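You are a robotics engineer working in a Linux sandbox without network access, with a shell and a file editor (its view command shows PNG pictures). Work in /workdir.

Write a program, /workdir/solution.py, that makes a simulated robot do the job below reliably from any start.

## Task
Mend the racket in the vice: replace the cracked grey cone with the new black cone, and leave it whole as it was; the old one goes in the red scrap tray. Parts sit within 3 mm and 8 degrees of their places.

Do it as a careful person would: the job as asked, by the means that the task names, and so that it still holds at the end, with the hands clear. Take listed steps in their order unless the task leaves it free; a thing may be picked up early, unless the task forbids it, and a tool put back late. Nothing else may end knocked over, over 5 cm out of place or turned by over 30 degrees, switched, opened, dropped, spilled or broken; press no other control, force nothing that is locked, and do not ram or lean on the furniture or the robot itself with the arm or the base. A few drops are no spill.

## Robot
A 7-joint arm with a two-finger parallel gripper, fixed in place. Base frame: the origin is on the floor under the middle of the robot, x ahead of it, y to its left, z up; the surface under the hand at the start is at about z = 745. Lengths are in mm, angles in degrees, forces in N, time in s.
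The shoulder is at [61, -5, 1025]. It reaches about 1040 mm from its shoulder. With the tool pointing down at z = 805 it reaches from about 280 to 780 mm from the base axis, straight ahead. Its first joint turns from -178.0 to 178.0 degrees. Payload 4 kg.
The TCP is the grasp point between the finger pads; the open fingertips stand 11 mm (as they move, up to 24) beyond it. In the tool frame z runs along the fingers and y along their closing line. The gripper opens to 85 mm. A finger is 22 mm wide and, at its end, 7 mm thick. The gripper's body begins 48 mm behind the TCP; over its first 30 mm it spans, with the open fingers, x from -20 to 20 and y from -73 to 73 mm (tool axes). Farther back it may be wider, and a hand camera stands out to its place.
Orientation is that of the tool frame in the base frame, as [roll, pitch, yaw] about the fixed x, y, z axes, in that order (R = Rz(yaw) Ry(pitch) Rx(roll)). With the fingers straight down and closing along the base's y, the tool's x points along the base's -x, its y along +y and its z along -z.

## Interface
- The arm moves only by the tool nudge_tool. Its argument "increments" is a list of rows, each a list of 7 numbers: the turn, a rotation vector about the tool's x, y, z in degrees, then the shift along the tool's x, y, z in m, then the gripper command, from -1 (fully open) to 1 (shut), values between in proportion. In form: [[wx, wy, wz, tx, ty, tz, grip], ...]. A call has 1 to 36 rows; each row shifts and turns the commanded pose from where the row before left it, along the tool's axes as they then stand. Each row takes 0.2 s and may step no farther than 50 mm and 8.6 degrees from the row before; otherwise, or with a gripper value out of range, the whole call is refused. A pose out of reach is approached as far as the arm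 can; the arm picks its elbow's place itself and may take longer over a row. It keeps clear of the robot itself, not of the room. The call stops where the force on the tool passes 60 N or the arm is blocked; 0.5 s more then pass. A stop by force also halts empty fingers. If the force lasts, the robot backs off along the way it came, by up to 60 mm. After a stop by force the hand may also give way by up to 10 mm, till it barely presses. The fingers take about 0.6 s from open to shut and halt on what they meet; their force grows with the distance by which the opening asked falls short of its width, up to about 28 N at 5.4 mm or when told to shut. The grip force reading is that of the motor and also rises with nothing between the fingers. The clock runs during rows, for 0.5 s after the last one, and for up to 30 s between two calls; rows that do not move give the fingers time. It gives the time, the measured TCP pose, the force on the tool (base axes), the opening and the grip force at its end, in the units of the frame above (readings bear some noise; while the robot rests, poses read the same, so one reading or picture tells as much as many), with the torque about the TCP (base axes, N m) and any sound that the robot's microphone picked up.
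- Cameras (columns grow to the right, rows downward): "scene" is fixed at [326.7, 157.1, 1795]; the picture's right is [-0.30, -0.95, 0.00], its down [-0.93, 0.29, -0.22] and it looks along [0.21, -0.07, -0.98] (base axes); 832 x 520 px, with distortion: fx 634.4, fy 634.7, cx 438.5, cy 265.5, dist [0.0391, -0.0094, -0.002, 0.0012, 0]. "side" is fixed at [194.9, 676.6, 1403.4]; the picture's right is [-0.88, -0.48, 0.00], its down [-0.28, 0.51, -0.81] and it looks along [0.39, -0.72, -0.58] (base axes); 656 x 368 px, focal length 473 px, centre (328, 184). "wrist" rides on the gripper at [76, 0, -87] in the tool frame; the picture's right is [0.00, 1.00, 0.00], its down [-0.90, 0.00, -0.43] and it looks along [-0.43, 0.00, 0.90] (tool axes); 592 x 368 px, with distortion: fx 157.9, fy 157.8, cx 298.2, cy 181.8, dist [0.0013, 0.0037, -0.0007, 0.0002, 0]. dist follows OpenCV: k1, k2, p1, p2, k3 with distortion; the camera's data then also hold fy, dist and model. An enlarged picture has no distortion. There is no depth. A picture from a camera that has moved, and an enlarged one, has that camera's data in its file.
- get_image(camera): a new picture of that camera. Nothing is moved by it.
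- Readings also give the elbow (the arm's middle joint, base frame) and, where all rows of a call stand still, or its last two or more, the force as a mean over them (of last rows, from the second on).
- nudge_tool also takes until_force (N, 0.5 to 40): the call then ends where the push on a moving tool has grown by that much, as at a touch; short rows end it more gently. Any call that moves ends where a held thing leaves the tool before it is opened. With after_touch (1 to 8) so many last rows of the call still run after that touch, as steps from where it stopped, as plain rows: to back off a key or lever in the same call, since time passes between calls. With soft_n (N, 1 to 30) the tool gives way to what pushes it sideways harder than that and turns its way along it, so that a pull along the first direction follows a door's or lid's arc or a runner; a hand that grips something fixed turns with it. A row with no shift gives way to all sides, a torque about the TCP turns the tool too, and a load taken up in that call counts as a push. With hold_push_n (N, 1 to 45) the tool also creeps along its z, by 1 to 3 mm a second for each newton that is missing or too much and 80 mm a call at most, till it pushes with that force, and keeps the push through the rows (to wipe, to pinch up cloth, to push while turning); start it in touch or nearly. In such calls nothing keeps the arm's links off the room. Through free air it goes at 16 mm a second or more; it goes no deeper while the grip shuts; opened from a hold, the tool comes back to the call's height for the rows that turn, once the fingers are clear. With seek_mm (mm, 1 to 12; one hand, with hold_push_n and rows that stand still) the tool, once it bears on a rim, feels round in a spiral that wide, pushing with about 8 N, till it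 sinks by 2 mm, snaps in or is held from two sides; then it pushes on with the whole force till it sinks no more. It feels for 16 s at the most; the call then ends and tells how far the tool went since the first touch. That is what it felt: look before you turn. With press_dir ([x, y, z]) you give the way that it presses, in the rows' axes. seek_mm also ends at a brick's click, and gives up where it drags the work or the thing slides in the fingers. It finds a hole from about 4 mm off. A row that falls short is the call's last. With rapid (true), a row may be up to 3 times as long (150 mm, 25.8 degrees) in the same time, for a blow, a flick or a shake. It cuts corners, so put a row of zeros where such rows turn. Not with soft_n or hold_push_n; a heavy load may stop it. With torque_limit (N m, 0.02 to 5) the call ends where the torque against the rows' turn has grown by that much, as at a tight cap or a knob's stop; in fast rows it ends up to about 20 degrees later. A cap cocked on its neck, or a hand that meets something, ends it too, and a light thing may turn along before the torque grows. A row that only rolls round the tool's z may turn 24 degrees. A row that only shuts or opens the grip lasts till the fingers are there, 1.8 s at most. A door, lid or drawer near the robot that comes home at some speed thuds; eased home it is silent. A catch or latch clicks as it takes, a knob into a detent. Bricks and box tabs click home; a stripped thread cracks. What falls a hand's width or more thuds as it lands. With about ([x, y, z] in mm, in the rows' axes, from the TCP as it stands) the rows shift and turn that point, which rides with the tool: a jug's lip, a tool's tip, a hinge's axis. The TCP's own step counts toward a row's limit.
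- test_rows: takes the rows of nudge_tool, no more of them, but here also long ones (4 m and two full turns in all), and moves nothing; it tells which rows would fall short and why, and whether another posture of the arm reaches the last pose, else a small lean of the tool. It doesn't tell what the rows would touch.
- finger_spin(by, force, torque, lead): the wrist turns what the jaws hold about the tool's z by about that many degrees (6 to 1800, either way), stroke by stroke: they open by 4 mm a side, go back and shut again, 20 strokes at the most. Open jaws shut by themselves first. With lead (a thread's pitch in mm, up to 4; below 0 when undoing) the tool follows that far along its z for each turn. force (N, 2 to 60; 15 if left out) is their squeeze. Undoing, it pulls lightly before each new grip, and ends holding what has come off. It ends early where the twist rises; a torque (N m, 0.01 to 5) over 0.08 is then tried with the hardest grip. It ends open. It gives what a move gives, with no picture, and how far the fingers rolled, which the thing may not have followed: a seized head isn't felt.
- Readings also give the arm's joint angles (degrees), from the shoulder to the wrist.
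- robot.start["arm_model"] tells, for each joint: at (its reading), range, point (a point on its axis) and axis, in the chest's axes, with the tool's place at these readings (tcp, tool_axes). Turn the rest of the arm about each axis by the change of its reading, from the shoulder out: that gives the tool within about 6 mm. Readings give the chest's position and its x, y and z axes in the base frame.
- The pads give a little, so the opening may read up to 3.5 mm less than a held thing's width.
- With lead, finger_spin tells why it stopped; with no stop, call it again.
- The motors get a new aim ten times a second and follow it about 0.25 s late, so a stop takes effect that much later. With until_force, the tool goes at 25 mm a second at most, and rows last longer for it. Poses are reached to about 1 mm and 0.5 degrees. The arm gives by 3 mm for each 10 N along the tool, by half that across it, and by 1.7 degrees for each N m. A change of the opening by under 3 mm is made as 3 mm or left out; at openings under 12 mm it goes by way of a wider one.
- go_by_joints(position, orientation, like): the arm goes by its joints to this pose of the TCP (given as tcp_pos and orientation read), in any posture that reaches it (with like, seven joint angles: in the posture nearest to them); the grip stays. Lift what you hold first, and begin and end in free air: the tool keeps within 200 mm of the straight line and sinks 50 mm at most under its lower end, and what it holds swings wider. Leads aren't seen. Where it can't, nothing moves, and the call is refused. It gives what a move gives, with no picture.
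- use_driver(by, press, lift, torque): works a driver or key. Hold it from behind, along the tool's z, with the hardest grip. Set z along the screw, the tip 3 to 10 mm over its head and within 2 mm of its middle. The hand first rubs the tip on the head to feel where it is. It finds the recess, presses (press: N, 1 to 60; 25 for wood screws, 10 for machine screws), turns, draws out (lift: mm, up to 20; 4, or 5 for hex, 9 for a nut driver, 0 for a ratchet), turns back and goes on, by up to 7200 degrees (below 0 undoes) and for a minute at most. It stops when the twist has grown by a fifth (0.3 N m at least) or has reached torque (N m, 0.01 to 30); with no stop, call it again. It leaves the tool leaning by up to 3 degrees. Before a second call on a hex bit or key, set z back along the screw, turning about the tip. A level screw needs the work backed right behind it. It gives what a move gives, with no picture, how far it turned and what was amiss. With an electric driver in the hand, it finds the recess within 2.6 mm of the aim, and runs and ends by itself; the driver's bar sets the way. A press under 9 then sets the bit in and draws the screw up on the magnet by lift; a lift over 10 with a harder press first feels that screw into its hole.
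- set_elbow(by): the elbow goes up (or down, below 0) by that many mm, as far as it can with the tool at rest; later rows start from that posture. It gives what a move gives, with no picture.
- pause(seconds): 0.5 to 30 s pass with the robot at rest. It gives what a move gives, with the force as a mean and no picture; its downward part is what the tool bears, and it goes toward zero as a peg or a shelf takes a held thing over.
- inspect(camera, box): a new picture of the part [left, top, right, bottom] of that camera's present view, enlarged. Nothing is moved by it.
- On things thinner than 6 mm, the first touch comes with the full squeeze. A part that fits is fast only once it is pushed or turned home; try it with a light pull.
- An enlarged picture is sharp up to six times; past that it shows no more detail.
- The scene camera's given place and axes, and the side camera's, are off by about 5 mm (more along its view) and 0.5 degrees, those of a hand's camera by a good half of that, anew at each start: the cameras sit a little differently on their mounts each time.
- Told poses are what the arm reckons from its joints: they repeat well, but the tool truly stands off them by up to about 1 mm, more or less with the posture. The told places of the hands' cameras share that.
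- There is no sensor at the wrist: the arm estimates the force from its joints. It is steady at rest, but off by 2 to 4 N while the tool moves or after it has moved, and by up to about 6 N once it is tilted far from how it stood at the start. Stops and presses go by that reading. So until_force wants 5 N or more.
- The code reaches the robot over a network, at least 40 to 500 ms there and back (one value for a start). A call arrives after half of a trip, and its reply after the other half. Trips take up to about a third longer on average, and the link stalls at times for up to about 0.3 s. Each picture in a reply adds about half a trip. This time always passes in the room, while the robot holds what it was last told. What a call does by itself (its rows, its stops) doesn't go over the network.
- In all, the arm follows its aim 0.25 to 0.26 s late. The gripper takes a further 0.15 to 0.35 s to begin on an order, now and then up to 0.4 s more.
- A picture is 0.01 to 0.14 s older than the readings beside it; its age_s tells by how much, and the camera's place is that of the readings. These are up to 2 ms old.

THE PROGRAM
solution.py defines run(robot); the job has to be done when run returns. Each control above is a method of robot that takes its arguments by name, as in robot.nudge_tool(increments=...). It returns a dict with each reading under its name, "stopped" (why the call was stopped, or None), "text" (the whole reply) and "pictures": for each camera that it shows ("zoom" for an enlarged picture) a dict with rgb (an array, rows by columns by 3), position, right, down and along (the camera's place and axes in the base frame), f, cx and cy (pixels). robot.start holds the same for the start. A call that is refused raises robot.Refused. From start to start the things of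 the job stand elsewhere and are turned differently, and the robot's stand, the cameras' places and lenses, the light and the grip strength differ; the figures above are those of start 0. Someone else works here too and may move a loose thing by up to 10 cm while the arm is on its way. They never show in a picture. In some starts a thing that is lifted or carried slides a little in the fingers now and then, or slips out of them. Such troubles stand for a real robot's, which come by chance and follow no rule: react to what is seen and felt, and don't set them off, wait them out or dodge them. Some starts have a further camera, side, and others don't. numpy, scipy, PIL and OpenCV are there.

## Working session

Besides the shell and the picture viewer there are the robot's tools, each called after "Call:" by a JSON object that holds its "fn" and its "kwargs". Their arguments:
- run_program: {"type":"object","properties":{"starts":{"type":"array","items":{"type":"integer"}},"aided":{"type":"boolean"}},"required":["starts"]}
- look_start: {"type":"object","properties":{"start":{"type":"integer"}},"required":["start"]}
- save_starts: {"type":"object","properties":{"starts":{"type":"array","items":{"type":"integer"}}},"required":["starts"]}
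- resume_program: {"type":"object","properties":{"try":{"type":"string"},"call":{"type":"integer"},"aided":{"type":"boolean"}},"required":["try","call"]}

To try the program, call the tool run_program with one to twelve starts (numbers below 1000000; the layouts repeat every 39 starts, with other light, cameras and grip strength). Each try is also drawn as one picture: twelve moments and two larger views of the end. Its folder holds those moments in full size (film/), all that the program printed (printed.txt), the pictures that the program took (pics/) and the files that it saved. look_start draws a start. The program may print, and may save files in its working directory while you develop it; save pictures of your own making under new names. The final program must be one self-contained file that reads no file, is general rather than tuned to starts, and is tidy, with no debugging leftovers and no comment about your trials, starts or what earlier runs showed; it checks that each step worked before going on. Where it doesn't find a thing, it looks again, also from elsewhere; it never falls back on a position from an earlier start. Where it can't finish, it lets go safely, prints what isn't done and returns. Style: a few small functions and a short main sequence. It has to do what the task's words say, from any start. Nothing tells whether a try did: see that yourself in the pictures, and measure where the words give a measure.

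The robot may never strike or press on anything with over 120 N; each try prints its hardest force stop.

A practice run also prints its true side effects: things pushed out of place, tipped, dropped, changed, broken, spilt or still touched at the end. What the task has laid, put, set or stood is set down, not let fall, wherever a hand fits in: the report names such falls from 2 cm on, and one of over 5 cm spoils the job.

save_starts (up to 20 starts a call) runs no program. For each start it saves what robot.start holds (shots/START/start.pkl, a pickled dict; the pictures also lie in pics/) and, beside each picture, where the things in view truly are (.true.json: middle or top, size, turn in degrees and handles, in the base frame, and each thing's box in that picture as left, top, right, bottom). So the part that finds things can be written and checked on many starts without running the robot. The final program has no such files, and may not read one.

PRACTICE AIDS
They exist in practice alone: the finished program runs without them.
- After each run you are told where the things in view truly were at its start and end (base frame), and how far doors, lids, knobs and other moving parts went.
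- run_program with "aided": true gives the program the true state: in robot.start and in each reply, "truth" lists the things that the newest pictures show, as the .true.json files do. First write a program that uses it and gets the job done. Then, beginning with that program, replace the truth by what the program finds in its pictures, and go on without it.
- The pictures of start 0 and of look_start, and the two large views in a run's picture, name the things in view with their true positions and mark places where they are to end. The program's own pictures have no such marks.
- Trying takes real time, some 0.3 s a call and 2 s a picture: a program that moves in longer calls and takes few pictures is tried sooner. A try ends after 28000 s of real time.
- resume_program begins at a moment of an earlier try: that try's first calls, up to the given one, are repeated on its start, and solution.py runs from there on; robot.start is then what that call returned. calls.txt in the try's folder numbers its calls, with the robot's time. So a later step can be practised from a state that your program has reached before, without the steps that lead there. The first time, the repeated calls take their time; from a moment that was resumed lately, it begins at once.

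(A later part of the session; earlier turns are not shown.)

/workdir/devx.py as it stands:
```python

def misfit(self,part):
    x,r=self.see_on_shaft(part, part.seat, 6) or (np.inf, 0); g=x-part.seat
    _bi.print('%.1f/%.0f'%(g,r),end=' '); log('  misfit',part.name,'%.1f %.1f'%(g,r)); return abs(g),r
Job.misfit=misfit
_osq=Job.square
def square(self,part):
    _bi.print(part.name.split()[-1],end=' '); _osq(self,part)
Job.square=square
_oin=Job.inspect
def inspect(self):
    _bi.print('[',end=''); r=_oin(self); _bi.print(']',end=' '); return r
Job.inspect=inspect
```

```bash
cd /workdir; ls; wc -l core.py dev.py devx.py; sed -n 1,420p core.py
```

```text
ba.pkl
ba.py
ba2.py
core.py
core_v1.py
core_v2.py
core_v3.py
dev.py
devx.py
lib0.py
lib1.py
log.txt
main1.py
mont.py
o0.txt
o1.txt
off1.py
off2.py
off3.py
off4.py
off5.py
pics
plan1.py
runs
shots
solution.py
start0
stat1.py
state55.py
t1.py
t10.py
t11.py
t2.py
t3.py
t4.py
t5.py
t6.py
t7.py
t8.py
t9.py
tab.py
v
vis.py
  974 core.py
   72 dev.py
   13 devx.py
 1059 total
"""Mend the racket: strip the grip off its shaft, scrap the cracked cone, rebuild with the new one.

Poses are 4 x 4 matrices, lengths are in mm. A part's frame lies in the middle of its front face
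(the one toward the racket's head), with x along its bore and z through a flat. The shaft's frame
is that of a seated cone. Things are found by fitting their edges to the hand camera's pictures.
"""
from collections import namedtuple
from contextlib import suppress
from itertools import dropwhile, product

import cv2
import numpy as np
from numpy.linalg import inv, norm
from scipy.optimize import differential_evolution
from scipy.spatial.transform import Rotation

TABLE = 745.0
SHAFT_HEIGHT = 59.5
TIP = 213.5
SHOULDER = np.array([61.0, -5.0, 1025.0])
UPPER_ARM, FOREARM, HAND_LENGTH = 421.0, 314.0, 309.5
TRAY_LENGTH, TRAY_WIDTH, TRAY_RIM, TRAY_FLOOR = 120.0, 95.0, 28.0, 4.0
LOOKOUTS = [(540, 100, 180), (520, -130, 180), (500, 300, 180), (460, -50, 90), (460, 250, 270)]
SPREAD = 16.0
STANDOFF = 12.0
GOOD_FIT = 0.2
TRIES = 5


class Mishap(Exception):
    """A step did not work."""


# ---------------------------------------------------------------- geometry

def shift(x=0.0, y=0.0, z=0.0):
    pose = np.eye(4)
    pose[:3, 3] = x, y, z
    return pose


def turn(order, *degrees):
    pose = np.eye(4)
    pose[:3, :3] = Rotation.from_euler(order, [degrees], degrees=True).as_matrix()[0]
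    return pose


def apply(pose, points):
    return points @ np.swapaxes(pose[..., :3, :3], -1, -2) + pose[..., None, :3, 3]


def origin(pose):
    return pose[:3, 3]


def bearing(vector):
    return np.degrees(np.arctan2(vector[1], vector[0]))


def pointing_down(place, heading, tilt=15):
    """Tool pose whose camera looks toward heading, the fingers leaning that way by tilt."""
    return shift(*place) @ turn('ZY', heading, 180 - tilt)


def coordinates(tool):
    """Place, yaw, pitch and roll of the tool, with the yaw that the wrist can take."""
    yaw, pitch, roll = Rotation.from_matrix((tool @ turn('X', 180))[:3, :3]).as_euler('ZYX', degrees=True)
    arm = bearing(origin(tool) - SHOULDER)
    return np.r_[origin(tool), arm + (yaw - arm + 180) % 360 - 180, pitch, roll]


def tool_at(x, y, z, yaw, pitch, roll):
    return shift(x, y, z) @ turn('ZYX', yaw, pitch, roll + 180)


def apart(one, other):
    """Distance of two tool poses, a degree counting as a millimetre."""
    return norm(coordinates(one) - coordinates(other))


def between(start, goal, step):
    a, b = coordinates(start), coordinates(goal)
    count = int(max(norm((b - a)[:3]) / step, norm((b - a)[3:]) / 7)) + 1
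    return [tool_at(*values) for values in np.linspace(a, b, count + 1)]


def drawn_in(tool, distance):
    """The tool pose, shifted level toward the robot."""
    way = (SHOULDER - origin(tool))[:2]
    return shift(*way * distance / norm(way)) @ tool


def routes(start, goal):
    """Waypoints that lead up from start and across to over goal; the low and straight routes first."""
    for height in min(start[2, 3], goal[2, 3]) + np.arange(0, 300, 15):
        up, over = (shift(z=max(height - end[2, 3], 0)) @ end for end in (start, goal))
        yield [up, over]
        halfway = tool_at(*(coordinates(up) + coordinates(over)) / 2)
        yield [up, drawn_in(halfway, 100), over]
        yield [up, drawn_in(up, 130), drawn_in(over, 130), over]


def reachable(tool):
    """Whether elbow and wrist stay within their ranges at this pose."""
    wrist = origin(tool) - HAND_LENGTH * tool[:3, 2] - SHOULDER
    span = norm(wrist)
    if tool[2, 2] > -0.65 or not 300 < span < UPPER_ARM + FOREARM - 8:
        return False
    bend = np.arccos((span ** 2 + FOREARM ** 2 - UPPER_ARM ** 2) / (2 * span * FOREARM))
    forearm = turn('ZY', bearing(wrist), np.degrees(bend - np.arcsin(wrist[2] / span)))[:3, 0]
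    twist = coordinates(tool)[3] - bearing(origin(tool) - SHOULDER)
    return forearm @ tool[:3, 2] > np.cos(np.radians(110)) and abs(twist) < 160


def box_points(box, gap=6.0):
    """Points on the faces of a box that is given as its x, y and z ranges."""
    ticks = [np.linspace(low, high, int(abs(high - low) / gap) + 2) for low, high in box]
    points = np.stack(np.meshgrid(*ticks), axis=-1).reshape(-1, 3)
    return points[(points[..., None] == np.array(box)).any(axis=(1, 2))]


# ---------------------------------------------------------------- shapes

def outline(edges, gap=2.0):
    """Points along edges (start, end, normals of the two faces), with directions and normals."""
    rows = []
    for start, end, *normals in edges:
        way = np.subtract(end, start)
        count = max(1, round(norm(way) / gap))
        rows += [[start + way * (k + 0.5) / count, way / norm(way), *normals] for k in range(count)]
    return np.array(rows, np.float32).transpose(1, 0, 2)


def octagon_edges(profile, bores):
    """Edges of an eight-sided part; profile lists (x, width across flats), bores the open ends."""
    def corner(i, k):
        angle, radius = (k + 0.5) * np.pi / 4, profile[i][1] / 2 / np.cos(np.pi / 8)
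        return profile[i][0], radius * np.cos(angle), radius * np.sin(angle)

    def facet(i, k):
        if not 0 <= i < len(profile) - 1:
            return np.sign(i), 0, 0
        run, rise = np.subtract(profile[i + 1], profile[i]) * (1, 0.5)
        return -rise, run * np.cos(k * np.pi / 4), run * np.sin(k * np.pi / 4)

    edges = []
    for i, k in product(range(len(profile)), range(8)):
        edges.append((corner(i, k - 1), corner(i, k), facet(i - 1, k), facet(i, k)))
        if i + 1 < len(profile) and profile[i + 1][0] - profile[i][0] > 3:
            edges.append((corner(i, k), corner(i + 1, k), facet(i, k), facet(i, k + 1)))
    for x in bores:
        rim = [(x, 5 * np.cos(a), 5 * np.sin(a)) for a in np.linspace(0, 2 * np.pi, 17)]
        face = (1 if x else -1, 0, 0)
        edges += [(a, b, face, face) for a, b in zip(rim, rim[1:])]
    return edges


def tray_outline():
    up, edges = (0, 0, 1), []
    for inset in (0, 3):
        x, y = TRAY_LENGTH / 2 - inset, TRAY_WIDTH / 2 - inset
        for s in (-1, 1):
            edges += [((8 - x, s * y, TRAY_RIM), (x - 8, s * y, TRAY_RIM), up, up),
                      ((s * x, 8 - y, TRAY_RIM), (s * x, y - 8, TRAY_RIM), up, up)]
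    return outline(edges, 3.0)


def finger_outline():
    """Edges of the fully open finger pads, in the tool's frame."""
    pad = [((9.6, 43.4, 9.5), (9.6, 49.3, 9.5)), ((7.6, 41.9, 9.5), (-6.6, 41.9, 9.5)),
           ((-9.6, 41.9, 6.5), (-9.6, 41.9, -26.3)), ((9.6, 50, 8.5), (9.6, 50, 2.5)),
           ((-9.6, 42.2, -27.3), (-9.6, 43.9, -27.3))]
    back = (0, 0, -1)
    return outline([(np.multiply(a, (1, s, 1)), np.multiply(b, (1, s, 1)), back, back)
                    for a, b in pad for s in (-1, 1)], 1.0)


def finger_reach(opening):
    """How far the fingertips stand beyond the TCP."""
    return np.sqrt(57.5 ** 2 - (opening / 2 - 5.5) ** 2) - 33.5


def hand_points(opening):
    """Points on the fingers, the gripper's body and its camera, in the tool's frame."""
    tip, inner = finger_reach(opening), opening / 2
    points = [box_points(box, 12) for box in ([(-20, 20), (-73, 73), (-78, -48)],
                                              [(-68, 100), (-22, 22), (-130, -80)],
                                              [(-40, 40), (-45, 45), (-150, -78)])]
    for box in ([(-11, 11), (inner, inner + 8.5), (tip - 38, tip)],
                [(-15, 15), (inner, inner + 34), (-48, tip - 38)]):
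        points += [box_points(box), box_points(box) * (1, -1, 1)]
    return np.vstack(points)


Grip = namedtuple('Grip', 'tool width')


class Part:
    """A part of the racket's grip: its shape, its seat on the shaft and the ways to hold it."""

    def __init__(self, name, profile, seat, hold, blind=False):
        self.name, self.profile, self.seat = name, profile, seat
        self.length, self.width = profile[-1][0], max(width for _, width in profile)
        half, middle = self.width / 2, self.length / 2
        self.box = [(0, self.length), (-half, half), (-half, half)]
        self.middle, self.flip = shift(middle), shift(self.length) @ turn('Z', 180)
        self.outline = outline(octagon_edges(profile, [0] if blind else [0, self.length]))
        self.lying = shift(-middle, 0, half)
        self.rests = [turn('Z', heading) @ self.lying for heading in range(0, 360, 10)]
        self.grip, self.upright_grip = self.pinch(hold, 0, 15), self.pinch(hold, 0, 0)
        self.grips = [self.pinch(hold, heading, tilt) for tilt in (15, 0, -15) for heading in (0, 180)]
        if self.length < 60:
            self.rests += [turn('ZY', heading, 90) @ shift(-self.length) for heading in range(0, 45, 15)]
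            self.rests += [turn('ZY', heading, -90) for heading in range(0, 45, 15)]
            self.grips += [self.pinch(middle, heading, tilt) for tilt in (0, 15, -15) for heading in (90, -90)]
            self.grips += [self.pinch(self.length - 9.1, 0, 45), self.pinch(self.length - 9.1, 180, -45),
                           self.pinch(9.1, 180, 45), self.pinch(9.1, 0, -45)]

    def pinch(self, x, heading, tilt):
        """Grip with the fingertips at x, as deep as they go without touching the table."""
        width = self.length if heading % 180 else self.width
        depth = self.width / 2 - 1.3 - 11 * abs(np.sin(np.radians(tilt)))
        return Grip(pointing_down((x, 0, -depth), heading, tilt) @ shift(z=-finger_reach(width)), width)


CONE_PROFILE = [(0, 12.8), (20.2, 25), (45, 25)]
OLD_CONE = Part('cracked cone', CONE_PROFILE, seat=0, hold=36)
NEW_CONE = Part('new cone', CONE_PROFILE, seat=0, hold=36)
COLLAR = Part('collar', [(0, 26), (0.5, 27), (13.5, 27), (14, 26)], seat=45, hold=15.5)
HANDLE = Part('handle', [(0, 23.4), (0.8, 25), (129.3, 25), (130, 23.6)], seat=59, hold=45)
RING = Part('balance ring', [(0, 23), (0.5, 24), (9.5, 24), (10, 23)], seat=189.3, hold=16.5)
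CAP = Part('butt cap', [(0, 28.2), (0.9, 30), (20.2, 30), (22, 26.4)], seat=199.5, hold=15, blind=True)
GRIP_PARTS = [COLLAR, HANDLE, RING, CAP]
PLAY = {NEW_CONE: -2, COLLAR: 0, HANDLE: 0.7, RING: 1}

# Shaft, ferrule, vice and racket head as boxes in the shaft's frame.
FIXTURE = [[(-70, TIP), (-4, 4), (-4, 4)], [(-12, 0), (-6, 6), (-6, 6)],
           [(-510, -48), (-52, 52), (-60, -43)], [(-510, -68), (-36, 36), (-60, 14)],
           [(-485, -195), (-102, 102), (-9, 9)]]


def racket_outline():
    """The outer edges of the assembled grip, in the shaft's frame."""
    pieces = []
    for part in [OLD_CONE] + GRIP_PARTS:
        edges = part.outline[:, norm(part.outline[0, :, 1:], axis=1) > 5.5]
        edges[0, :, 0] += part.seat
        pieces.append(edges[:, ::2] if part is HANDLE else edges)
    return np.concatenate(pieces, axis=1)


RACKET_OUTLINE, TRAY_OUTLINE, FINGER_OUTLINE = racket_outline(), tray_outline(), finger_outline()
TRAY_RESTS = [turn('Z', heading) for heading in range(0, 180, 5)]
TRAY_WALLS = [[(s * 57 - 3, s * 57 + 3), (-47.5, 47.5), (0, TRAY_RIM)] for s in (-1, 1)]
TRAY_WALLS += [[(-60, 60), (s * 44.5 - 3, s * 44.5 + 3), (0, TRAY_RIM)] for s in (-1, 1)]
TRAY_RIMS = [[x, y, (TRAY_RIM - 2, TRAY_RIM)] for x, y, _ in TRAY_WALLS]


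# ---------------------------------------------------------------- seeing

class View:
    """A picture with its camera and its field of edges. Pixels are complex numbers."""

    def __init__(self, picture, eye_error=np.zeros(3)):
        self.pose = shift(*picture['position'])
        self.pose[:3, :3] = np.c_[picture['right'], picture['down'], picture['along']]
        self.pose = self.pose @ shift(*eye_error)
        self.focal, self.centre = float(picture['f']), complex(picture['cx'], picture['cy'])
        self.rgb = cv2.GaussianBlur(picture['rgb'].astype(np.float32), (0, 0), 1.0)
        # Squaring doubles an edge's angle, so that it does not matter which side is the brighter.
        field = -((cv2.Sobel(self.rgb, -1, 1, 0) + 1j * cv2.Sobel(self.rgb, -1, 0, 1)) ** 2).sum(axis=2)
        power = np.abs(field) + 1e-6
        # Only the crests of narrow edges count: shadows make wide ones.
        crest = (power / cv2.dilate(power, np.ones((5, 5)))) ** 2
        narrow = cv2.morphologyEx(power, cv2.MORPH_TOPHAT, np.ones((7, 7))) / power
        field *= crest * narrow ** 2 / (power + 12 * np.median(power))
        self.field = np.dstack([field.real, field.imag]).astype(np.float32)
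        self.open = np.ones(power.shape, np.uint8)

    def hide(self, things):
        """Leave out of account what these boxes cover."""
        for pose, box in things:
            pixels = self.project(box_points(np.add(box, (-2, 2)), 500), pose)
            cv2.fillConvexPoly(self.open, cv2.convexHull(np.int32(np.c_[pixels.real, pixels.imag])), 0)
        return self

    def project(self, points, poses=np.eye(4)):
        seen = apply(np.float32(inv(self.pose) @ poses), np.float32(points))
        return self.centre + (seen[..., 0] + 1j * seen[..., 1]) * (self.focal / np.maximum(seen[..., 2], 1))

    def edges(self, blurs):
        blurred = [cv2.GaussianBlur(self.field, (0, 0), b) * np.hypot(1, 1.15 * b) for b in blurs]
        return np.mean(blurred, axis=0, dtype=np.float32) * self.open[..., None]

    def matches(self, edges, model, poses):
        """For each pose and each point of the model: its match with an edge, its weight and its doubled angle."""
        points, ways, *normals = model
        pixels = self.project(points, poses)
        way = self.project(points + ways, poses) - pixels + 1e-4
        angle = way / way.conj()
        found = sample(edges, pixels).view(np.complex64)[..., 0]
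        eye = np.float32(inv(poses) @ self.pose)[:, :3, 3]
        facing = np.any([eye @ normal.T > (points * normal).sum(axis=1) for normal in normals], axis=0)
        weight = facing / facing.sum(axis=1, keepdims=True)
        shown = np.maximum((weight * (found != 0)).sum(axis=1, keepdims=True), 0.6)
        return (found * angle.conj()).real * weight / shown, weight, angle

    def agreement(self, edges, model, poses):
        """For each pose, how well the model's visible edges lie on the picture's."""
        return self.matches(edges, model, poses)[0].sum(axis=1)

    def score(self, model, pose):
        """The agreement of one pose, cut down where all edges that match run the same way."""
        match, weight, angle = self.matches(self.edges([1]), model, pose[None])
        crosswise = (match.sum() - abs((match * angle).sum())) / (1 - abs((weight * angle).sum()))
        return min(match.sum(), 1.5 * crosswise)

    def colours(self):
        """Masks of what is orange, blue and red, judged against the table's colour."""
        tint = self.rgb / np.median(self.rgb[:len(self.rgb) // 2], axis=(0, 1))
        r, g, b = np.moveaxis(tint / (tint.sum(axis=2, keepdims=True) + 0.2), 2, 0)
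        masks = dict(orange=(r - b > 0.24) & (g - b > 0.08), blue=b - r > 0.13,
                     red=(r - g > 0.14) & (g - b < 0.05))
        return {name: mask.astype(np.float32) for name, mask in masks.items()}

    def blobs(self, mask, height):
        """Places at that height of the mask's patches within the arm's reach, with their areas."""
        _, _, stats, pixels = cv2.connectedComponentsWithStats(mask.astype(np.uint8))
        found = []
        for (u, v), count in zip(pixels[1:], stats[1:, cv2.CC_STAT_AREA]):
            ray = self.pose[:3, :3] @ [u - self.centre.real, v - self.centre.imag, self.focal]
            scale = (height - self.pose[2, 3]) / min(ray[2], -1)
            place = origin(self.pose) + ray * scale
            if place[0] > 150 and norm(place - SHOULDER) < 1000:
                found.append((place, count * scale ** 2 * self.focal / abs(ray[2])))
        return sorted(found, key=lambda blob: -blob[1])


def sample(image, pixels):
    return cv2.remap(image, np.float32(pixels.real), np.float32(pixels.imag), cv2.INTER_LINEAR)


def fit(views, model, pivot, span, local=np.eye(4), blurs=(3, 1)):
    """Best pose, and its score, of a model that stands at local in the frame pivot.

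    span tells how far the pivot may shift along and turn about its own axes.
    """
    span = np.array(span, float)
    free = span > 0
    fields = [view.edges(blurs) for view in views]

    def poses(values):
        steps = np.zeros((values.shape[1], 6))
        steps[:, free] = values.T
        moves = np.tile(np.eye(4), (len(steps), 1, 1))
        moves[:, :3, 3] = steps[:, :3]
        moves[:, :3, :3] = Rotation.from_rotvec(steps[:, 3:], degrees=True).as_matrix()
        return pivot @ moves @ local

    def cost(values):
        return -sum(view.agreement(field, model, poses(values)) for view, field in zip(views, fields))

    result = differential_evolution(cost, list(zip(-span[free], span[free])), strategy='randtobest1bin',
                                    maxiter=60, popsize=14, tol=1e-3, recombination=0.9, seed=0,
                                    polish=False, init='sobol', updating='deferred', vectorized=True)
    best = poses(result.x[:, None])
    return best[0], np.mean([view.agreement(view.edges([1]), model, best) for view in views])


def guess_shaft(view):
    """Rough shaft pose from the blue collar and the orange handle behind it, or None."""
    masks = view.colours()
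    middles = np.linspace(HANDLE.seat + 10, RING.seat - 10, 12)[:, None] * (1, 0, 0)
    poses = np.array([shift(*place) @ turn('Z', heading) @ inv(shift(COLLAR.seat) @ COLLAR.middle)
                      for place, area in view.blobs(masks['blue'], TABLE + SHAFT_HEIGHT) if area > 100
                      for heading in range(0, 360, 2)])
    if not len(poses):
        return None
    cover = sample(cv2.GaussianBlur(masks['orange'], (0, 0), 2), view.project(middles, poses)).mean(axis=1)
    return poses[cover.argmax()] if cover.max() > 0.5 else None


def fit_resting(view, model, rests, place, reach):
    """Best pose, and its score, of a thing that rests in one of these ways within reach of a place."""
    edges, rough = view.edges([2.5]), []
    sparse = model[:, ::model.shape[1] // 150 + 1]
    ticks = np.linspace(-reach, reach, 21)
    spots = np.array([shift(*place + (x, y, 0)) for x, y in product(ticks, ticks)])
    for rest in rests:
        scores = view.agreement(edges, sparse, spots @ rest)
        rough.append((scores.max(), spots[scores.argmax()], rest))
    rough.sort(key=lambda found: -found[0])
    poses = [fit([view], model, spot, [5, 5, 0, 0, 0, 10], rest)[0] for _, spot, rest in rough[:6]]
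    return max(((pose, view.score(model, pose)) for pose in poses), key=lambda found: found[1])


# ---------------------------------------------------------------- the arm

class Arm:
    """Moves to tool poses and takes pictures with the hand's camera."""

    def __init__(self, robot):
        self.robot, self.reading = robot, robot.start
        self.aim, self.jaws, self.snapped = self.tool, -1.0, False
        self.camera = View(robot.start['pictures']['wrist'])
        self.to_camera = self.tool
        self.eye_error = np.zeros(3)

    @property
    def tool(self):
        return shift(*self.reading['tcp_pos']) @ turn('xyz', *self.reading['orientation'])

    @property
    def opening(self):
        return self.reading['opening']

    def swing(self, goal):
        """Go by joints into a posture that leaves the wrist room both ways."""
        x, y, z, yaw, pitch, roll = coordinates(goal).tolist()
        base = float(bearing(origin(goal) - SHOULDER))
```

```bash
cd /workdir; sed -n 420,1000p core.py
```

```text
        base = float(bearing(origin(goal) - SHOULDER))
        self.reading = self.robot.go_by_joints(position=[x, y, z], orientation=[roll + 180, pitch, yaw],
                                               like=[base, 35, 0, 75, 0, 70, yaw - base])
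        self.aim = goal

    def move(self, goal, step=30, **guard):
        """Go straight to goal; False if the move was stopped on its way."""
        path = between(self.aim, goal, step)
        steps = [inv(a) @ b for a, b in zip(path, path[1:])]
        rows = [np.r_[Rotation.from_matrix(s[:3, :3]).as_rotvec(degrees=True), origin(s) / 1000,
                      self.jaws].tolist() for s in steps]
        for first in range(0, len(rows), 36):
            self.reading = self.robot.nudge_tool(increments=rows[first:first + 36], **guard)
            self.snapped |= 'snap' in self.reading['text']
            stopped = bool(self.reading['stopped']) or 'out of reach' in self.reading['text']
            if stopped:
                goal = min(between(self.aim, goal, 0.5), key=lambda pose: apart(pose, self.tool))
                break
        # Rows add up from the robot's last aim, which is not told: keep the estimate of it from drifting.
        trust = 1.0 if apart(goal, self.tool) > 3.5 else 0.15
        if stopped or norm(self.reading['wrist_force']) < 4:
            goal = tool_at(*coordinates(goal) + trust * (coordinates(self.tool) - coordinates(goal)))
        self.aim = goal
        return not stopped

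    def set_jaws(self, opening):
        self.jaws = float(np.clip(1 - 2 * opening / 85, -1, 1))
        self.reading = self.robot.nudge_tool(increments=[[0.0] * 6 + [self.jaws]] * 2)

    def pixel(self, place):
        """Where the hand's camera shows a place, and how many pixels a millimetre takes there."""
        seen = self.to_camera @ inv(self.tool) @ shift(*place)
        return self.camera.project([(0, 0, 0)], seen)[0], self.camera.focal / norm(origin(seen - self.camera.pose))

    def look(self, place=None, radius=60):
        """Picture of the whole view, or enlarged to show that radius around a place."""
        half = middle = np.array(self.camera.rgb.shape[1::-1]) / 2
        if place is not None:
            pixel, scale = self.pixel(place)
            size, half = 2 * half, half * np.clip(radius * scale / half[1], 1 / 6, 1)
            middle = np.clip([pixel.real, pixel.imag], half, size - half)
        reply = self.robot.inspect(camera='wrist', box=np.r_[middle - half, middle + half].astype(int).tolist())
        return View(reply['pictures']['zoom'], self.eye_error)


# ---------------------------------------------------------------- the bench

def roomiest(options, room, enough):
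    """The first option with enough room, or else the one with the most; and its room."""
    best = None, -np.inf
    for option in options:
        best = max(best, (option, room(option)), key=lambda pair: pair[1])
        if best[1] >= enough:
            break
    return best


class Bench:
    """Where things are believed to be, and what room they leave for the hand."""

    def __init__(self):
        self.shaft = self.tray = None
        self.where = {}
        self.blocked = []

    def side(self):
        """The sign of the robot's side in the shaft's frame."""
        return np.sign(inv(self.shaft)[1, 3])

    def along(self, x, y=0.0, z=0.0):
        """A pose in the shaft's frame, with y counted toward the robot."""
        return self.shaft @ shift(x, y * self.side(), z)

    def heading(self):
        return bearing(self.shaft[:3, 0])

    def middle(self, part):
        return origin(self.where[part] @ part.middle)

    def on_shaft(self, part):
        x, y, z = origin(inv(self.shaft) @ self.where[part])
        return x < TIP and np.hypot(y, z) < 12

    def in_tray(self, place):
        if self.tray is None:
            return False
        x, y, _ = apply(inv(self.tray), place[None])[0]
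        return abs(x) < TRAY_LENGTH / 2 and abs(y) < TRAY_WIDTH / 2

    def ground(self, place):
        return np.r_[place[:2], TABLE + TRAY_FLOOR * self.in_tray(place)]

    def things(self, without=None, walls=TRAY_WALLS):
        """Poses and boxes of the fixture, the parts and the tray's walls."""
        found = [(self.shaft, box) for box in FIXTURE]
        found += [(pose, part.box) for part, pose in self.where.items() if part is not without]
        return found + [(self.tray, wall) for wall in walls if self.tray is not None]

    def leaflet(self):
        """Boxes that step back like the leaflet, as near behind racket and tray as it could stand."""
        back = origin(self.along(0, -1) - self.shaft)
        rim = [] if self.tray is None else (apply(self.tray, TRAY_OUTLINE[0]) - origin(self.shaft)) @ back
        foot = max([55, *rim]) + 5
        return [(self.along(100, -foot - rise / 2 - 100, rise - 25), [(-500, 500), (-100, 100), (-35, 35)])
                for rise in (0, 70, 140, 210)]

    def room(self, points, without=None):
        """The least gap that points leave to the obstacles when they come down from above."""
        if self.shaft is None:
            return np.inf
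        gaps = []
        for pose, box in self.things(without) + self.leaflet():
            low, high = np.transpose(box)
            level = apply(pose, (low + high)[None] / 2)[0, 2]
            local = apply(inv(pose), np.maximum(points, (-np.inf, -np.inf, level)))
            gaps.append(np.maximum(low - local, local - high).max(axis=1).min())
        return min(gaps)

    def room_to_hold(self, part, pose, grip):
        tool = pose @ grip.tool
        if not (reachable(tool) and reachable(shift(z=80) @ tool)) or any(apart(tool, b) < 15 for b in self.blocked):
            return -np.inf
        hand = apply(tool, hand_points(grip.width + SPREAD))
        if hand[:, 2].min() < TABLE - 8:
            return -np.inf
        return self.room(np.vstack([hand, apply(pose, part.outline[0, ::4])]), part)

    def table_spots(self, part):
        """Poses for a part on the table before the shaft's end, the nearest first."""
        offsets = sorted(product(range(-90, 200, 35), range(100, 290, 35)), key=norm)
        return [shift(*self.ground(origin(self.along(TIP + x, y)))) @ turn('Z', self.heading()) @ part.lying
                for x, y in offsets]

    def tray_spots(self, part):
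        """Poses for a part in the tray, the most central first."""
        offsets = sorted(product(range(-32, 33, 8), range(-24, 25, 8)), key=norm)
        return [shift(*origin(self.tray @ shift(x, y, TRAY_FLOOR))) @ turn('Z', self.heading() + swing) @ part.lying
                for x, y in offsets for swing in sorted(range(-180, 180, 18), key=abs)]

    def best_spot(self, part, grip, spots, enough):
        return roomiest(spots, lambda spot: self.room_to_hold(part, spot, grip), enough)

    def best_roll(self, part, grip):
        """Of the eight poses that are alike for the part, the one that suits this grip."""
        return self.best_spot(part, grip, [self.where[part] @ turn('X', 45 * k) for k in range(8)], np.inf)

    def strays(self, view, without):
        """Places at which the picture shows edges that nothing known accounts for."""
        busy = np.uint8(norm(view.hide(self.things(without)).edges([1]), axis=2) > 0.35)
        blobs = view.blobs(cv2.morphologyEx(busy, cv2.MORPH_CLOSE, np.ones((7, 7))), TABLE + 12)
        return [place for place, area in blobs if 250 < area < 8000 and self.room(place[None], without) > -8]


# ---------------------------------------------------------------- the job

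class Job:
    """The steps of the repair. Each raises Mishap where it finds that it has not worked."""

    def __init__(self, robot):
        self.arm, self.bench = Arm(robot), Bench()
        self.held = self.grip = None
        self.seated = set()
        self.exits = []
        self.rebuilt, self.amiss = False, []

    # Moving

    def move(self, goal, step=30, **guard):
        arrived = self.arm.move(goal, step, **guard)
        if self.held:
            part = self.held
            self.bench.where[part] = self.arm.tool @ inv(self.grip.tool)
            if self.arm.opening < self.grip.width - 6:
                self.held = None
                raise Mishap(f'the {part.name} slipped out of the fingers')
        return arrived

    def place(self, pose, step=30, **guard):
        """Move the held part to a pose."""
        return self.move(pose @ self.grip.tool, step, **guard)

    def travel(self, goal):
        """Go by the lowest route that clears the things on the way and stays within reach."""
        body = hand_points(self.arm.opening)
        if self.held:
            body = np.vstack([body, apply(inv(self.grip.tool), self.held.outline[0, ::4])])

        def room(route):
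            poses = [pose for leg in zip(route, route[1:]) for pose in between(*leg, 20)]
            sweep = np.vstack([apply(pose, body) for pose in poses])
            gap = min(self.bench.room(sweep, self.held), sweep[:, 2].min() - TABLE - TRAY_RIM)
            return gap if all(map(reachable, poses)) else min(gap, 4)

        for waypoint in roomiest(routes(self.arm.aim, goal), room, 10)[0] + [goal]:
            if apart(waypoint, self.arm.aim) > 1.5 and not (self.move(waypoint) or self.move(waypoint, 10)):
                raise Mishap('the arm could not go where it should')

    def hover(self, place, heading):
        """Take the camera over a place, if possible looking toward heading; whether there is room for it."""
        poses = [drawn_in(pointing_down(place + (0, 0, height), way), back) @ shift(-10)
                 for way in (heading, self.bench.heading(), 150) for back in (0, 40, 80, 130) for height in (85, 120)]
        body = hand_points(self.arm.opening)
        pose, room = roomiest(filter(reachable, poses), lambda pose: self.bench.room(apply(pose, body), self.held), 15)
        if room > 5:
            self.travel(pose)
        return room > 5

    # Finding

    def survey(self):
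        """Pictures of the table from one high place after another."""
        for x, y, heading in LOOKOUTS:
            self.travel(pointing_down((x, y, TABLE + 335), heading, 0))
            yield self.arm.look()

    def calibrate(self):
        """Learn where the camera truly sits from a picture of the open fingers over bare table."""
        for x, y in ((60, 130), (120, 200), (0, 200)):
            self.travel(pointing_down(origin(self.bench.along(TIP + x, y, 150)), self.bench.heading(), 0))
            view = self.arm.look(origin(self.arm.tool), 55)
            fingers, score = fit([view], FINGER_OUTLINE, self.arm.tool, [10, 10, 12, 0, 0, 1.2])
            if score > 2 * GOOD_FIT:
                self.arm.eye_error += view.pose[:3, :3].T @ origin(self.arm.tool - fingers)
                return
        raise Mishap('the fingers could not be made out in the picture')

    def view_racket(self):
        views = []
        for x, y in ((60, 0), (140, 50), (TIP, 0)):
            self.travel(pointing_down(origin(self.bench.along(x + 10, y, 90)), self.bench.heading()))
            views.append(self.arm.look(origin(self.bench.along(x - 20)), 75))
        return views

    def find_racket(self):
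        self.arm.set_jaws(85)
        self.arm.swing(pointing_down((*LOOKOUTS[0][:2], TABLE + 335), LOOKOUTS[0][2], 0))
        for view in self.survey():
            guess = guess_shaft(view)
            if guess is None:
                continue
            self.believe_shaft(guess)
            self.calibrate()
            views = self.view_racket()
            shaft, score = fit(views, RACKET_OUTLINE, guess @ shift(130), [20, 15, 6, 0, 0, 8], shift(-130), (6, 3, 1))
            shaft, score = fit(views, RACKET_OUTLINE, shaft @ shift(130), [8, 2, 4, 0, 0, 1.5], shift(-130), (2, 1))
            if score > GOOD_FIT:
                self.seated = {OLD_CONE, *GRIP_PARTS}
                return self.believe_shaft(shaft)
        raise Mishap('the racket was not found')

    def believe_shaft(self, shaft):
        self.bench.shaft = shaft
        self.bench.where = {part: shaft @ shift(part.seat) for part in [OLD_CONE] + GRIP_PARTS}

    def see_tray(self, place):
        """Fit the tray's rim around the red patch that is nearest to a place."""
        view = self.arm.look(place, 170)
        patches = [spot for spot, area in view.blobs(view.colours()['red'], TABLE + 15) if area > 800]
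        if not patches:
            return False
        spot = min(patches, key=lambda spot: norm(spot - place))
        tray, score = fit_resting(view, TRAY_OUTLINE, TRAY_RESTS, np.r_[spot[:2], TABLE], 40)
        if score > GOOD_FIT:
            self.bench.tray = tray
        return score > GOOD_FIT

    def find_tray(self):
        for view in self.survey():
            if any(self.see_tray(place) for place, area in view.blobs(view.colours()['red'], TABLE + 15)[:2]):
                return
        raise Mishap('the scrap tray was not found')

    def check_tray(self):
        """Look at the tray from close by, since it may have been moved."""
        place = origin(self.bench.tray)
        if not (self.hover(place + (0, 0, 40), self.bench.heading()) and self.see_tray(place)):
            self.find_tray()

    def see_part(self, part, place):
        """Best fit of a part that rests near a place, and its score."""
        view = self.arm.look(place, 50 + part.length / 2).hide(self.bench.things(part, TRAY_RIMS))
        pose, score = fit_resting(view, part.outline, part.rests, self.bench.ground(place), 18 + part.length / 6)
        if part in self.bench.where and part.profile is not CONE_PROFILE:
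            pose = max(pose, pose @ part.flip, key=lambda either: either[:3, 0] @ self.bench.where[part][:3, 0])
        return pose, score

    def see_on_shaft(self, part, x, slide):
        """Where along the shaft a part is, within slide of x, and how far it is turned; None if it is not there."""
        rear = part.outline[:, part.outline[0, :, 0] >= part.length - 45]
        focus = origin(self.bench.along(x + rear[0, :, 0].mean()))
        self.hover(focus, self.bench.heading())
        view = self.arm.look(focus, 45)
        pose, score = fit([view], rear, self.bench.along(x), [slide, 2, 1.5, 23, 0, 0], blurs=(3, 2, 1))
        pose = inv(self.bench.shaft) @ pose
        return (pose[0, 3], bearing(pose[1:3, 1])) if score > 0.7 * GOOD_FIT else None

    def confirm(self, part):
        """Look closely where the part is believed to be; whether it is there or near by."""
        believed = self.bench.where[part]
        if self.bench.on_shaft(part):
            seen = self.see_on_shaft(part, max(origin(inv(self.bench.shaft) @ believed)[0], part.seat), 12)
            if seen:
                self.bench.where[part] = self.bench.along(seen[0]) @ turn('X', np.clip(seen[1], -12, 12))
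                return True
        place = self.bench.ground(self.bench.middle(part)) + (0, 0, part.width / 2)
        for swing in (0, 90, -90):
            if self.hover(place, bearing(believed[:3, 0]) + swing):
                pose, score = self.see_part(part, place)
                if score > GOOD_FIT:
                    self.bench.where[part] = pose
                    return True
        return False

    def locate(self, part):
        if part in self.seated or part in self.bench.where and self.confirm(part):
            return
        for view in self.survey():
            view.open[int(self.arm.pixel(origin(self.arm.tool @ shift(12, 0, 26)))[0].imag):] = 0
            sightings = [self.see_part(part, place) for place in self.bench.strays(view, part)[:8]]
            pose, score = max(sightings, key=lambda found: found[1], default=(None, 0))
            if score > GOOD_FIT:
                self.bench.where[part] = pose
                if self.confirm(part):
                    return
        raise Mishap(f'the {part.name} was not found')

    # Handling

    def descend(self, tool, force, slack):
        """Come down to a tool pose from above, stopping at a touch. A pose that fails is not chosen again."""
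        self.bench.blocked.append(tool)
        self.travel(shift(z=45) @ tool)
        for limit in (force, force + 4):
            self.move(tool, 5, until_force=limit)
            if norm(origin(self.arm.tool - tool)) < slack:
                del self.bench.blocked[-1]
                return
        raise Mishap('the hand met something on its way down')

    def pick(self, part, pose, grip):
        self.arm.set_jaws(grip.width + SPREAD)
        self.descend(pose @ grip.tool, 10, 5)
        self.seated.discard(part)
        self.arm.set_jaws(0)
        if abs(self.arm.opening - grip.width) > 3:
            raise Mishap(f'the fingers missed the {part.name}')
        self.held, self.grip = part, grip

    def release(self):
        self.arm.set_jaws(min(self.arm.opening + SPREAD, 85))
        self.held = None
        self.move(shift(z=45) @ self.arm.aim, 15)

    def measure_grip(self):
        """See how the held part sits in the fingers, as it may have slid."""
        part, tool = self.held, self.arm.tool
        pivot = tool @ shift(z=12)
        local = inv(pivot) @ tool @ inv(self.grip.tool)
        view = self.arm.look(origin(pivot @ local @ shift(5)), 42)
        pose, score = fit([view], part.outline, pivot, [10, 1.2, 10, 0, 14, 0], local, (2, 1))
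        if score > GOOD_FIT * 0.8:
            grip = inv(pose) @ tool
            self.grip = self.grip._replace(tool=shift(y=-grip[1, 3]) @ grip)
            self.bench.where[part] = pose
        return score > GOOD_FIT * 0.8

    def draw_off(self, part, grip):
        """Take a part off the shaft; where it comes off tells exactly where the shaft's tip is."""
        pose = self.bench.where[part]
        self.pick(part, pose, grip)
        if part is CAP:
            self.place(pose @ shift(10), 1)
        elif origin(inv(self.bench.shaft) @ pose)[0] < TIP - 8:
            self.place(self.bench.along(TIP - 8), 10)
        at_tip = self.arm.tool
        if not self.place(self.bench.along(TIP + STANDOFF), 6):
            raise Mishap(f'the {part.name} would not come off')
        if self.measure_grip():
            self.exits.append(origin(inv(self.bench.shaft) @ at_tip @ inv(self.grip.tool))[1:])

    def take(self, part, spots):
        """Get a part into the hand, by a grip with which it can be laid on one of the spots."""
        def room_there(grip):
            return self.bench.best_spot(part, grip, spots, 5)[1]

        def room(grip):
            here = self.bench.best_roll(part, grip)[1]
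            return min(here, room_there(grip)) if here > -10 else here

        if self.bench.on_shaft(part):
            return self.draw_off(part, roomiest([part.grip, part.upright_grip], room_there, 5)[0])
        grip, gap = roomiest(part.grips, room, 5)
        if gap < -10:
            raise Mishap(f'the {part.name} lies where the hand cannot take it')
        self.pick(part, self.bench.best_roll(part, grip)[0], grip)

    def lay(self, spots, enough):
        """Set the held part down on the best of the spots, and let go."""
        part = self.held
        spot, room = self.bench.best_spot(part, self.grip, spots, enough)
        if room < 0:
            raise Mishap(f'there is no room to lay the {part.name} down')
        self.descend(shift(z=-1) @ spot @ self.grip.tool, 8, 12)
        self.bench.where[part] = spot
        self.release()

    def enter(self):
        """Get the held part's bore over the shaft's tip, feeling around it if need be."""
        tip = self.bench.shaft @ shift(TIP, *np.median(self.exits or [(0, 0)], axis=0))
        self.travel(tip @ shift(STANDOFF + 10) @ self.grip.tool)
        self.place(tip @ shift(STANDOFF), 5)
        for y, z in ((0, 0), (0, 0), (0, 2.5), (0, -2.5), (2.5, 0), (-2.5, 0)):
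            self.measure_grip()
            self.place(tip @ shift(STANDOFF - 5, y, z), 3)
            self.place(tip @ shift(-16, y, z), 2, until_force=18)
            if origin(inv(tip) @ self.bench.where[self.held])[0] < -6:
                return tip @ shift(-TIP, y, z)
            self.place(tip @ shift(STANDOFF, y, z), 5)
        if self.held is CAP:
            # Its closed end may be in front: it is to be laid down the other way round.
            self.grip = self.grip._replace(tool=CAP.flip @ self.grip.tool)
        raise Mishap(f'the {self.held.name} would not go onto the shaft')

    def snap_home(self, line):
        """Push the held cap along a line till it snaps in."""
        self.arm.snapped = False
        for force in (30, 40, 40):
            self.place(line @ shift(CAP.seat - force), 2, until_force=force)
            if self.arm.snapped:
                return
        raise Mishap('the butt cap would not snap in')

    def slide_home(self, line):
        """Slide the held part along a line to its seat, and rest it on one side of its bore.

        It is turned a little against the way that it rolls from there once it is let go.
        """
        part = self.held
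        self.place(line @ shift(part.seat + 8), 6, until_force=25)
        seat = line @ shift(part.seat + PLAY[part])
        self.place(seat, 2, until_force=25)
        for y, z in ((-2, -1), (0, -4)):
            self.place(shift(*origin(self.bench.along(0, y, z) - self.bench.shaft)) @ seat @ turn('X', -4 * self.bench.side()), 2)
        if origin(inv(line) @ self.bench.where[part])[0] > part.seat + 5:
            raise Mishap(f'the {part.name} would not go home')

    def leave_seated(self):
        part = self.held
        self.release()
        self.bench.where[part] = self.bench.along(part.seat)
        self.seated.add(part)

    def let_go(self):
        """Leave what is held on the shaft or on the table, and take the hand up."""
        for _ in range(3):
            if self.held and not self.bench.on_shaft(self.held):
                with suppress(Mishap):
                    return self.lay(self.bench.table_spots(self.held), 25)
        if self.held and not self.bench.on_shaft(self.held):
            self.arm.move(shift(z=TABLE - self.arm.aim[2, 3]) @ self.arm.aim, 5, until_force=8)
        self.release()

    # Steps

    def park(self, part):
        self.locate(part)
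        if self.bench.on_shaft(part):
            self.draw_off(part, part.grip)
            self.lay(self.bench.table_spots(part), 25)
            self.locate(part)

    def scrap(self, part):
        self.locate(part)
        if self.bench.on_shaft(part) or not self.bench.in_tray(self.bench.middle(part)):
            self.take(part, self.bench.tray_spots(part))
            self.check_tray()
            self.lay(self.bench.tray_spots(part), 12)
            self.check_tray()
            self.locate(part)
        if not self.bench.in_tray(self.bench.middle(part)):
            raise Mishap(f'the {part.name} is not in the tray')

    def mount(self, part):
        self.locate(part)
        if self.bench.on_shaft(part):
            self.pick(part, self.bench.where[part], part.grip)
            line = self.bench.shaft
        else:
            if self.bench.best_roll(part, part.grip)[1] < 4:
                self.take(part, self.bench.table_spots(part))
                self.lay(self.bench.table_spots(part), 25)
                self.locate(part)
            pose, room = self.bench.best_roll(part, part.grip)
            if room < 0:
                raise Mishap(f'the {part.name} lies awkwardly')
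            self.pick(part, pose, part.grip)
            line = self.enter()
        (self.snap_home if part is CAP else self.slide_home)(line)
        self.leave_seated()

    def misfit(self, part):
        """How far a part is from its seat, and how far it has rolled."""
        x, roll = self.see_on_shaft(part, part.seat, 6) or (np.inf, 0)
        return abs(x - part.seat), roll

    def square(self, part):
        """Seat a part anew till its flats stay level."""
        for _ in range(TRIES):
            self.arm.robot.pause(seconds=8)
            gap, roll = self.misfit(part)
            if gap < 5 and abs(roll) < 4.5:
                return
            self.seated.discard(part)
            self.mount(part)

    def inspect(self):
        """Check the whole grip; the steps that put right what is amiss."""
        self.arm.robot.pause(seconds=20)
        misfits = {part: self.misfit(part) for part in [NEW_CONE] + GRIP_PARTS}
        self.amiss = [part for part, (gap, roll) in misfits.items() if gap > 3 or abs(roll) > 8]
        loose = list(dropwhile(lambda part: misfits[part][0] <= 3, misfits))
        if loose and not self.rebuilt:
            self.rebuilt = True
            return self.stripping(loose) + self.building(loose)

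    def stripping(self, parts):
        return [(self.park, part) for part in reversed(parts)]

    def building(self, parts):
        return [(step, part) for part in parts for step in (self.mount, self.square)][:-1] + [(self.inspect,)]

    def persist(self, step, *parts):
        """Do a step, and do it again from a fresh look where it goes wrong; any steps that it calls for."""
        for tries_left in reversed(range(TRIES)):
            try:
                return step(*parts) or []
            except (Mishap, self.arm.robot.Refused) as mishap:
                print(f'{step.__name__}: {mishap}')
                self.let_go()
                if not tries_left:
                    raise


def run(robot):
    job = Job(robot)
    steps = [(job.find_racket,), (job.find_tray,), (job.locate, NEW_CONE)]
    steps += job.stripping(GRIP_PARTS) + [(job.scrap, OLD_CONE)] + job.building([NEW_CONE] + GRIP_PARTS)
    try:
        while steps:
            steps[:1] = job.persist(*steps[0])
        crooked = ', '.join(part.name for part in job.amiss)
        print(f'Not done: setting straight the {crooked}.' if crooked else 'The racket is mended.')
    except (Mishap, robot.Refused) as reason:
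        print(f'Stopped: {reason}. Not done:',
              ', '.join(' '.join([step.__name__] + [part.name for part in parts]) for step, *parts in steps))
```

```bash
cd /workdir; cat dev.py; echo ------; cat devx.py
```

```text
# ======== development wrapper ========
import pickle as _pk, builtins as _bi, traceback as _tb, time as _tm
np.set_printoptions(precision=1,suppress=True,linewidth=200)
_LOG=open('log.txt','w')
def log(*a):
    _LOG.write(' '.join(str(x) for x in a)+'\n'); _LOG.flush()
def print(*a):
    log('PRINT',*a); _bi.print(*a)
_N=[0]; _J=[None]; _calls=[0]
def _caller(k=2):
    import sys
    f=sys._getframe(k); out=[]
    while f and len(out)<3:
        n=f.f_code.co_name
        if n not in('move','place','_w','_move','<listcomp>','<genexpr>','persist'): out.append(n)
        f=f.f_back
    return '<'.join(out)
_om=Arm.move
def _move(self,goal,step=30,**g):
    r=_om(self,goal,step,**g); t=self.reading
    ex=[l for l in t['text'].split('\n') if not l.startswith(('clock','tcp_pos','orient','wrist_f','ft_t','opening','gripper_f','joint','elbow','chest','mean f'))]
    log(f"  mv {_caller():28s} t={t['clock']:.0f} c={coordinates(self.tool)} e={origin(self.tool-goal)} F={t['wrist_force']} op={t['opening']} j6,7={t['joint angles'][5:]}",(t['stopped'] or '')[:90],[e for e in ex if e!=t['stopped']] or '')
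    return r
Arm.move=_move
_oj=Arm.set_jaws
def _jaws(self,o):
    _oj(self,o); log(f"  jaws {o:.0f} -> {self.opening} gf={self.reading['gripper_force']} F={self.reading['wrist_force']}")
Arm.set_jaws=_jaws
_ov=View.__init__
def _vi(self,picture,eye_error=np.zeros(3)):
    _ov(self,picture,eye_error); self.raw=picture; self.err=np.array(eye_error); self.name='start'
View.__init__=_vi
_ol=Arm.look
def _look(self,*a,**k):
    v=_ol(self,*a,**k); _N[0]+=1; v.name='%03d_%s'%(_N[0],_caller().split('<')[0])
    cv2.imwrite(v.name+'.png',v.raw['rgb'][...,::-1]); b=_J[0].bench
    _pk.dump(dict(pic={k:x for k,x in v.raw.items() if k!='rgb'},tool=self.tool,err=v.err,args=a,shaft=b.shaft,tray=b.tray,where={p.name:m for p,m in b.where.items()}),open(v.name+'.pkl','wb'))
    log('  look',v.name); return v
Arm.look=_look
_of=fit; _depth=[0]
def _desc(m): return f"{origin(m)} h={bearing(m[:3,0]):.1f} p={np.degrees(np.arcsin(np.clip(m[2,0],-1,1))):.1f}"
def fit(views,model,pivot,span,local=np.eye(4),*a,**k):
    m,s=_of(views,model,pivot,span,local,*a,**k)
    if not _depth[0]: log(f'  fit {_caller():28s} {_desc(m)} score={s:.2f} d={origin(inv(pivot@local)@m)}')
    return m,s
_or=fit_resting
def fit_resting(view,*a):
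    _depth[0]=1; m,s=_or(view,*a); _depth[0]=0
    log(f'  rest {_caller():28s} {_desc(m)} score={s:.2f}'); return m,s
_op=Job.persist
def _persist(self,step,*parts):
    log('==',step.__name__,*[p.name for p in parts],'cpu %.0f'%_tm.process_time()); return _op(self,step,*parts)
Job.persist=_persist
_oi=Job.__init__
def _ji(self,robot):
    _oi(self,robot); _J[0]=self
Job.__init__=_ji
_ob=Bench.best_spot
def _bs(self,part,grip,spots,enough):
    m,r=_ob(self,part,grip,spots,enough)
    if m is not None: log(f'  spot {_caller():28s} {_desc(m)} room={r:.1f}')
    return m,r
Bench.best_spot=_bs
_run=run
def run(robot):
    try: _run(robot)
    except Exception:
        log(_tb.format_exc()); raise
    finally:
        log('exits',np.array(_J[0].exits).round(1).tolist(),'cpu %.0f'%_tm.process_time())
------

def misfit(self,part):
    x,r=self.see_on_shaft(part, part.seat, 6) or (np.inf, 0); g=x-part.seat
    _bi.print('%.1f/%.0f'%(g,r),end=' '); log('  misfit',part.name,'%.1f %.1f'%(g,r)); return abs(g),r
Job.misfit=misfit
_osq=Job.square
def square(self,part):
    _bi.print(part.name.split()[-1],end=' '); _osq(self,part)
Job.square=square
_oin=Job.inspect
def inspect(self):
    _bi.print('[',end=''); r=_oin(self); _bi.print(']',end=' '); return r
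Job.inspect=inspect
```

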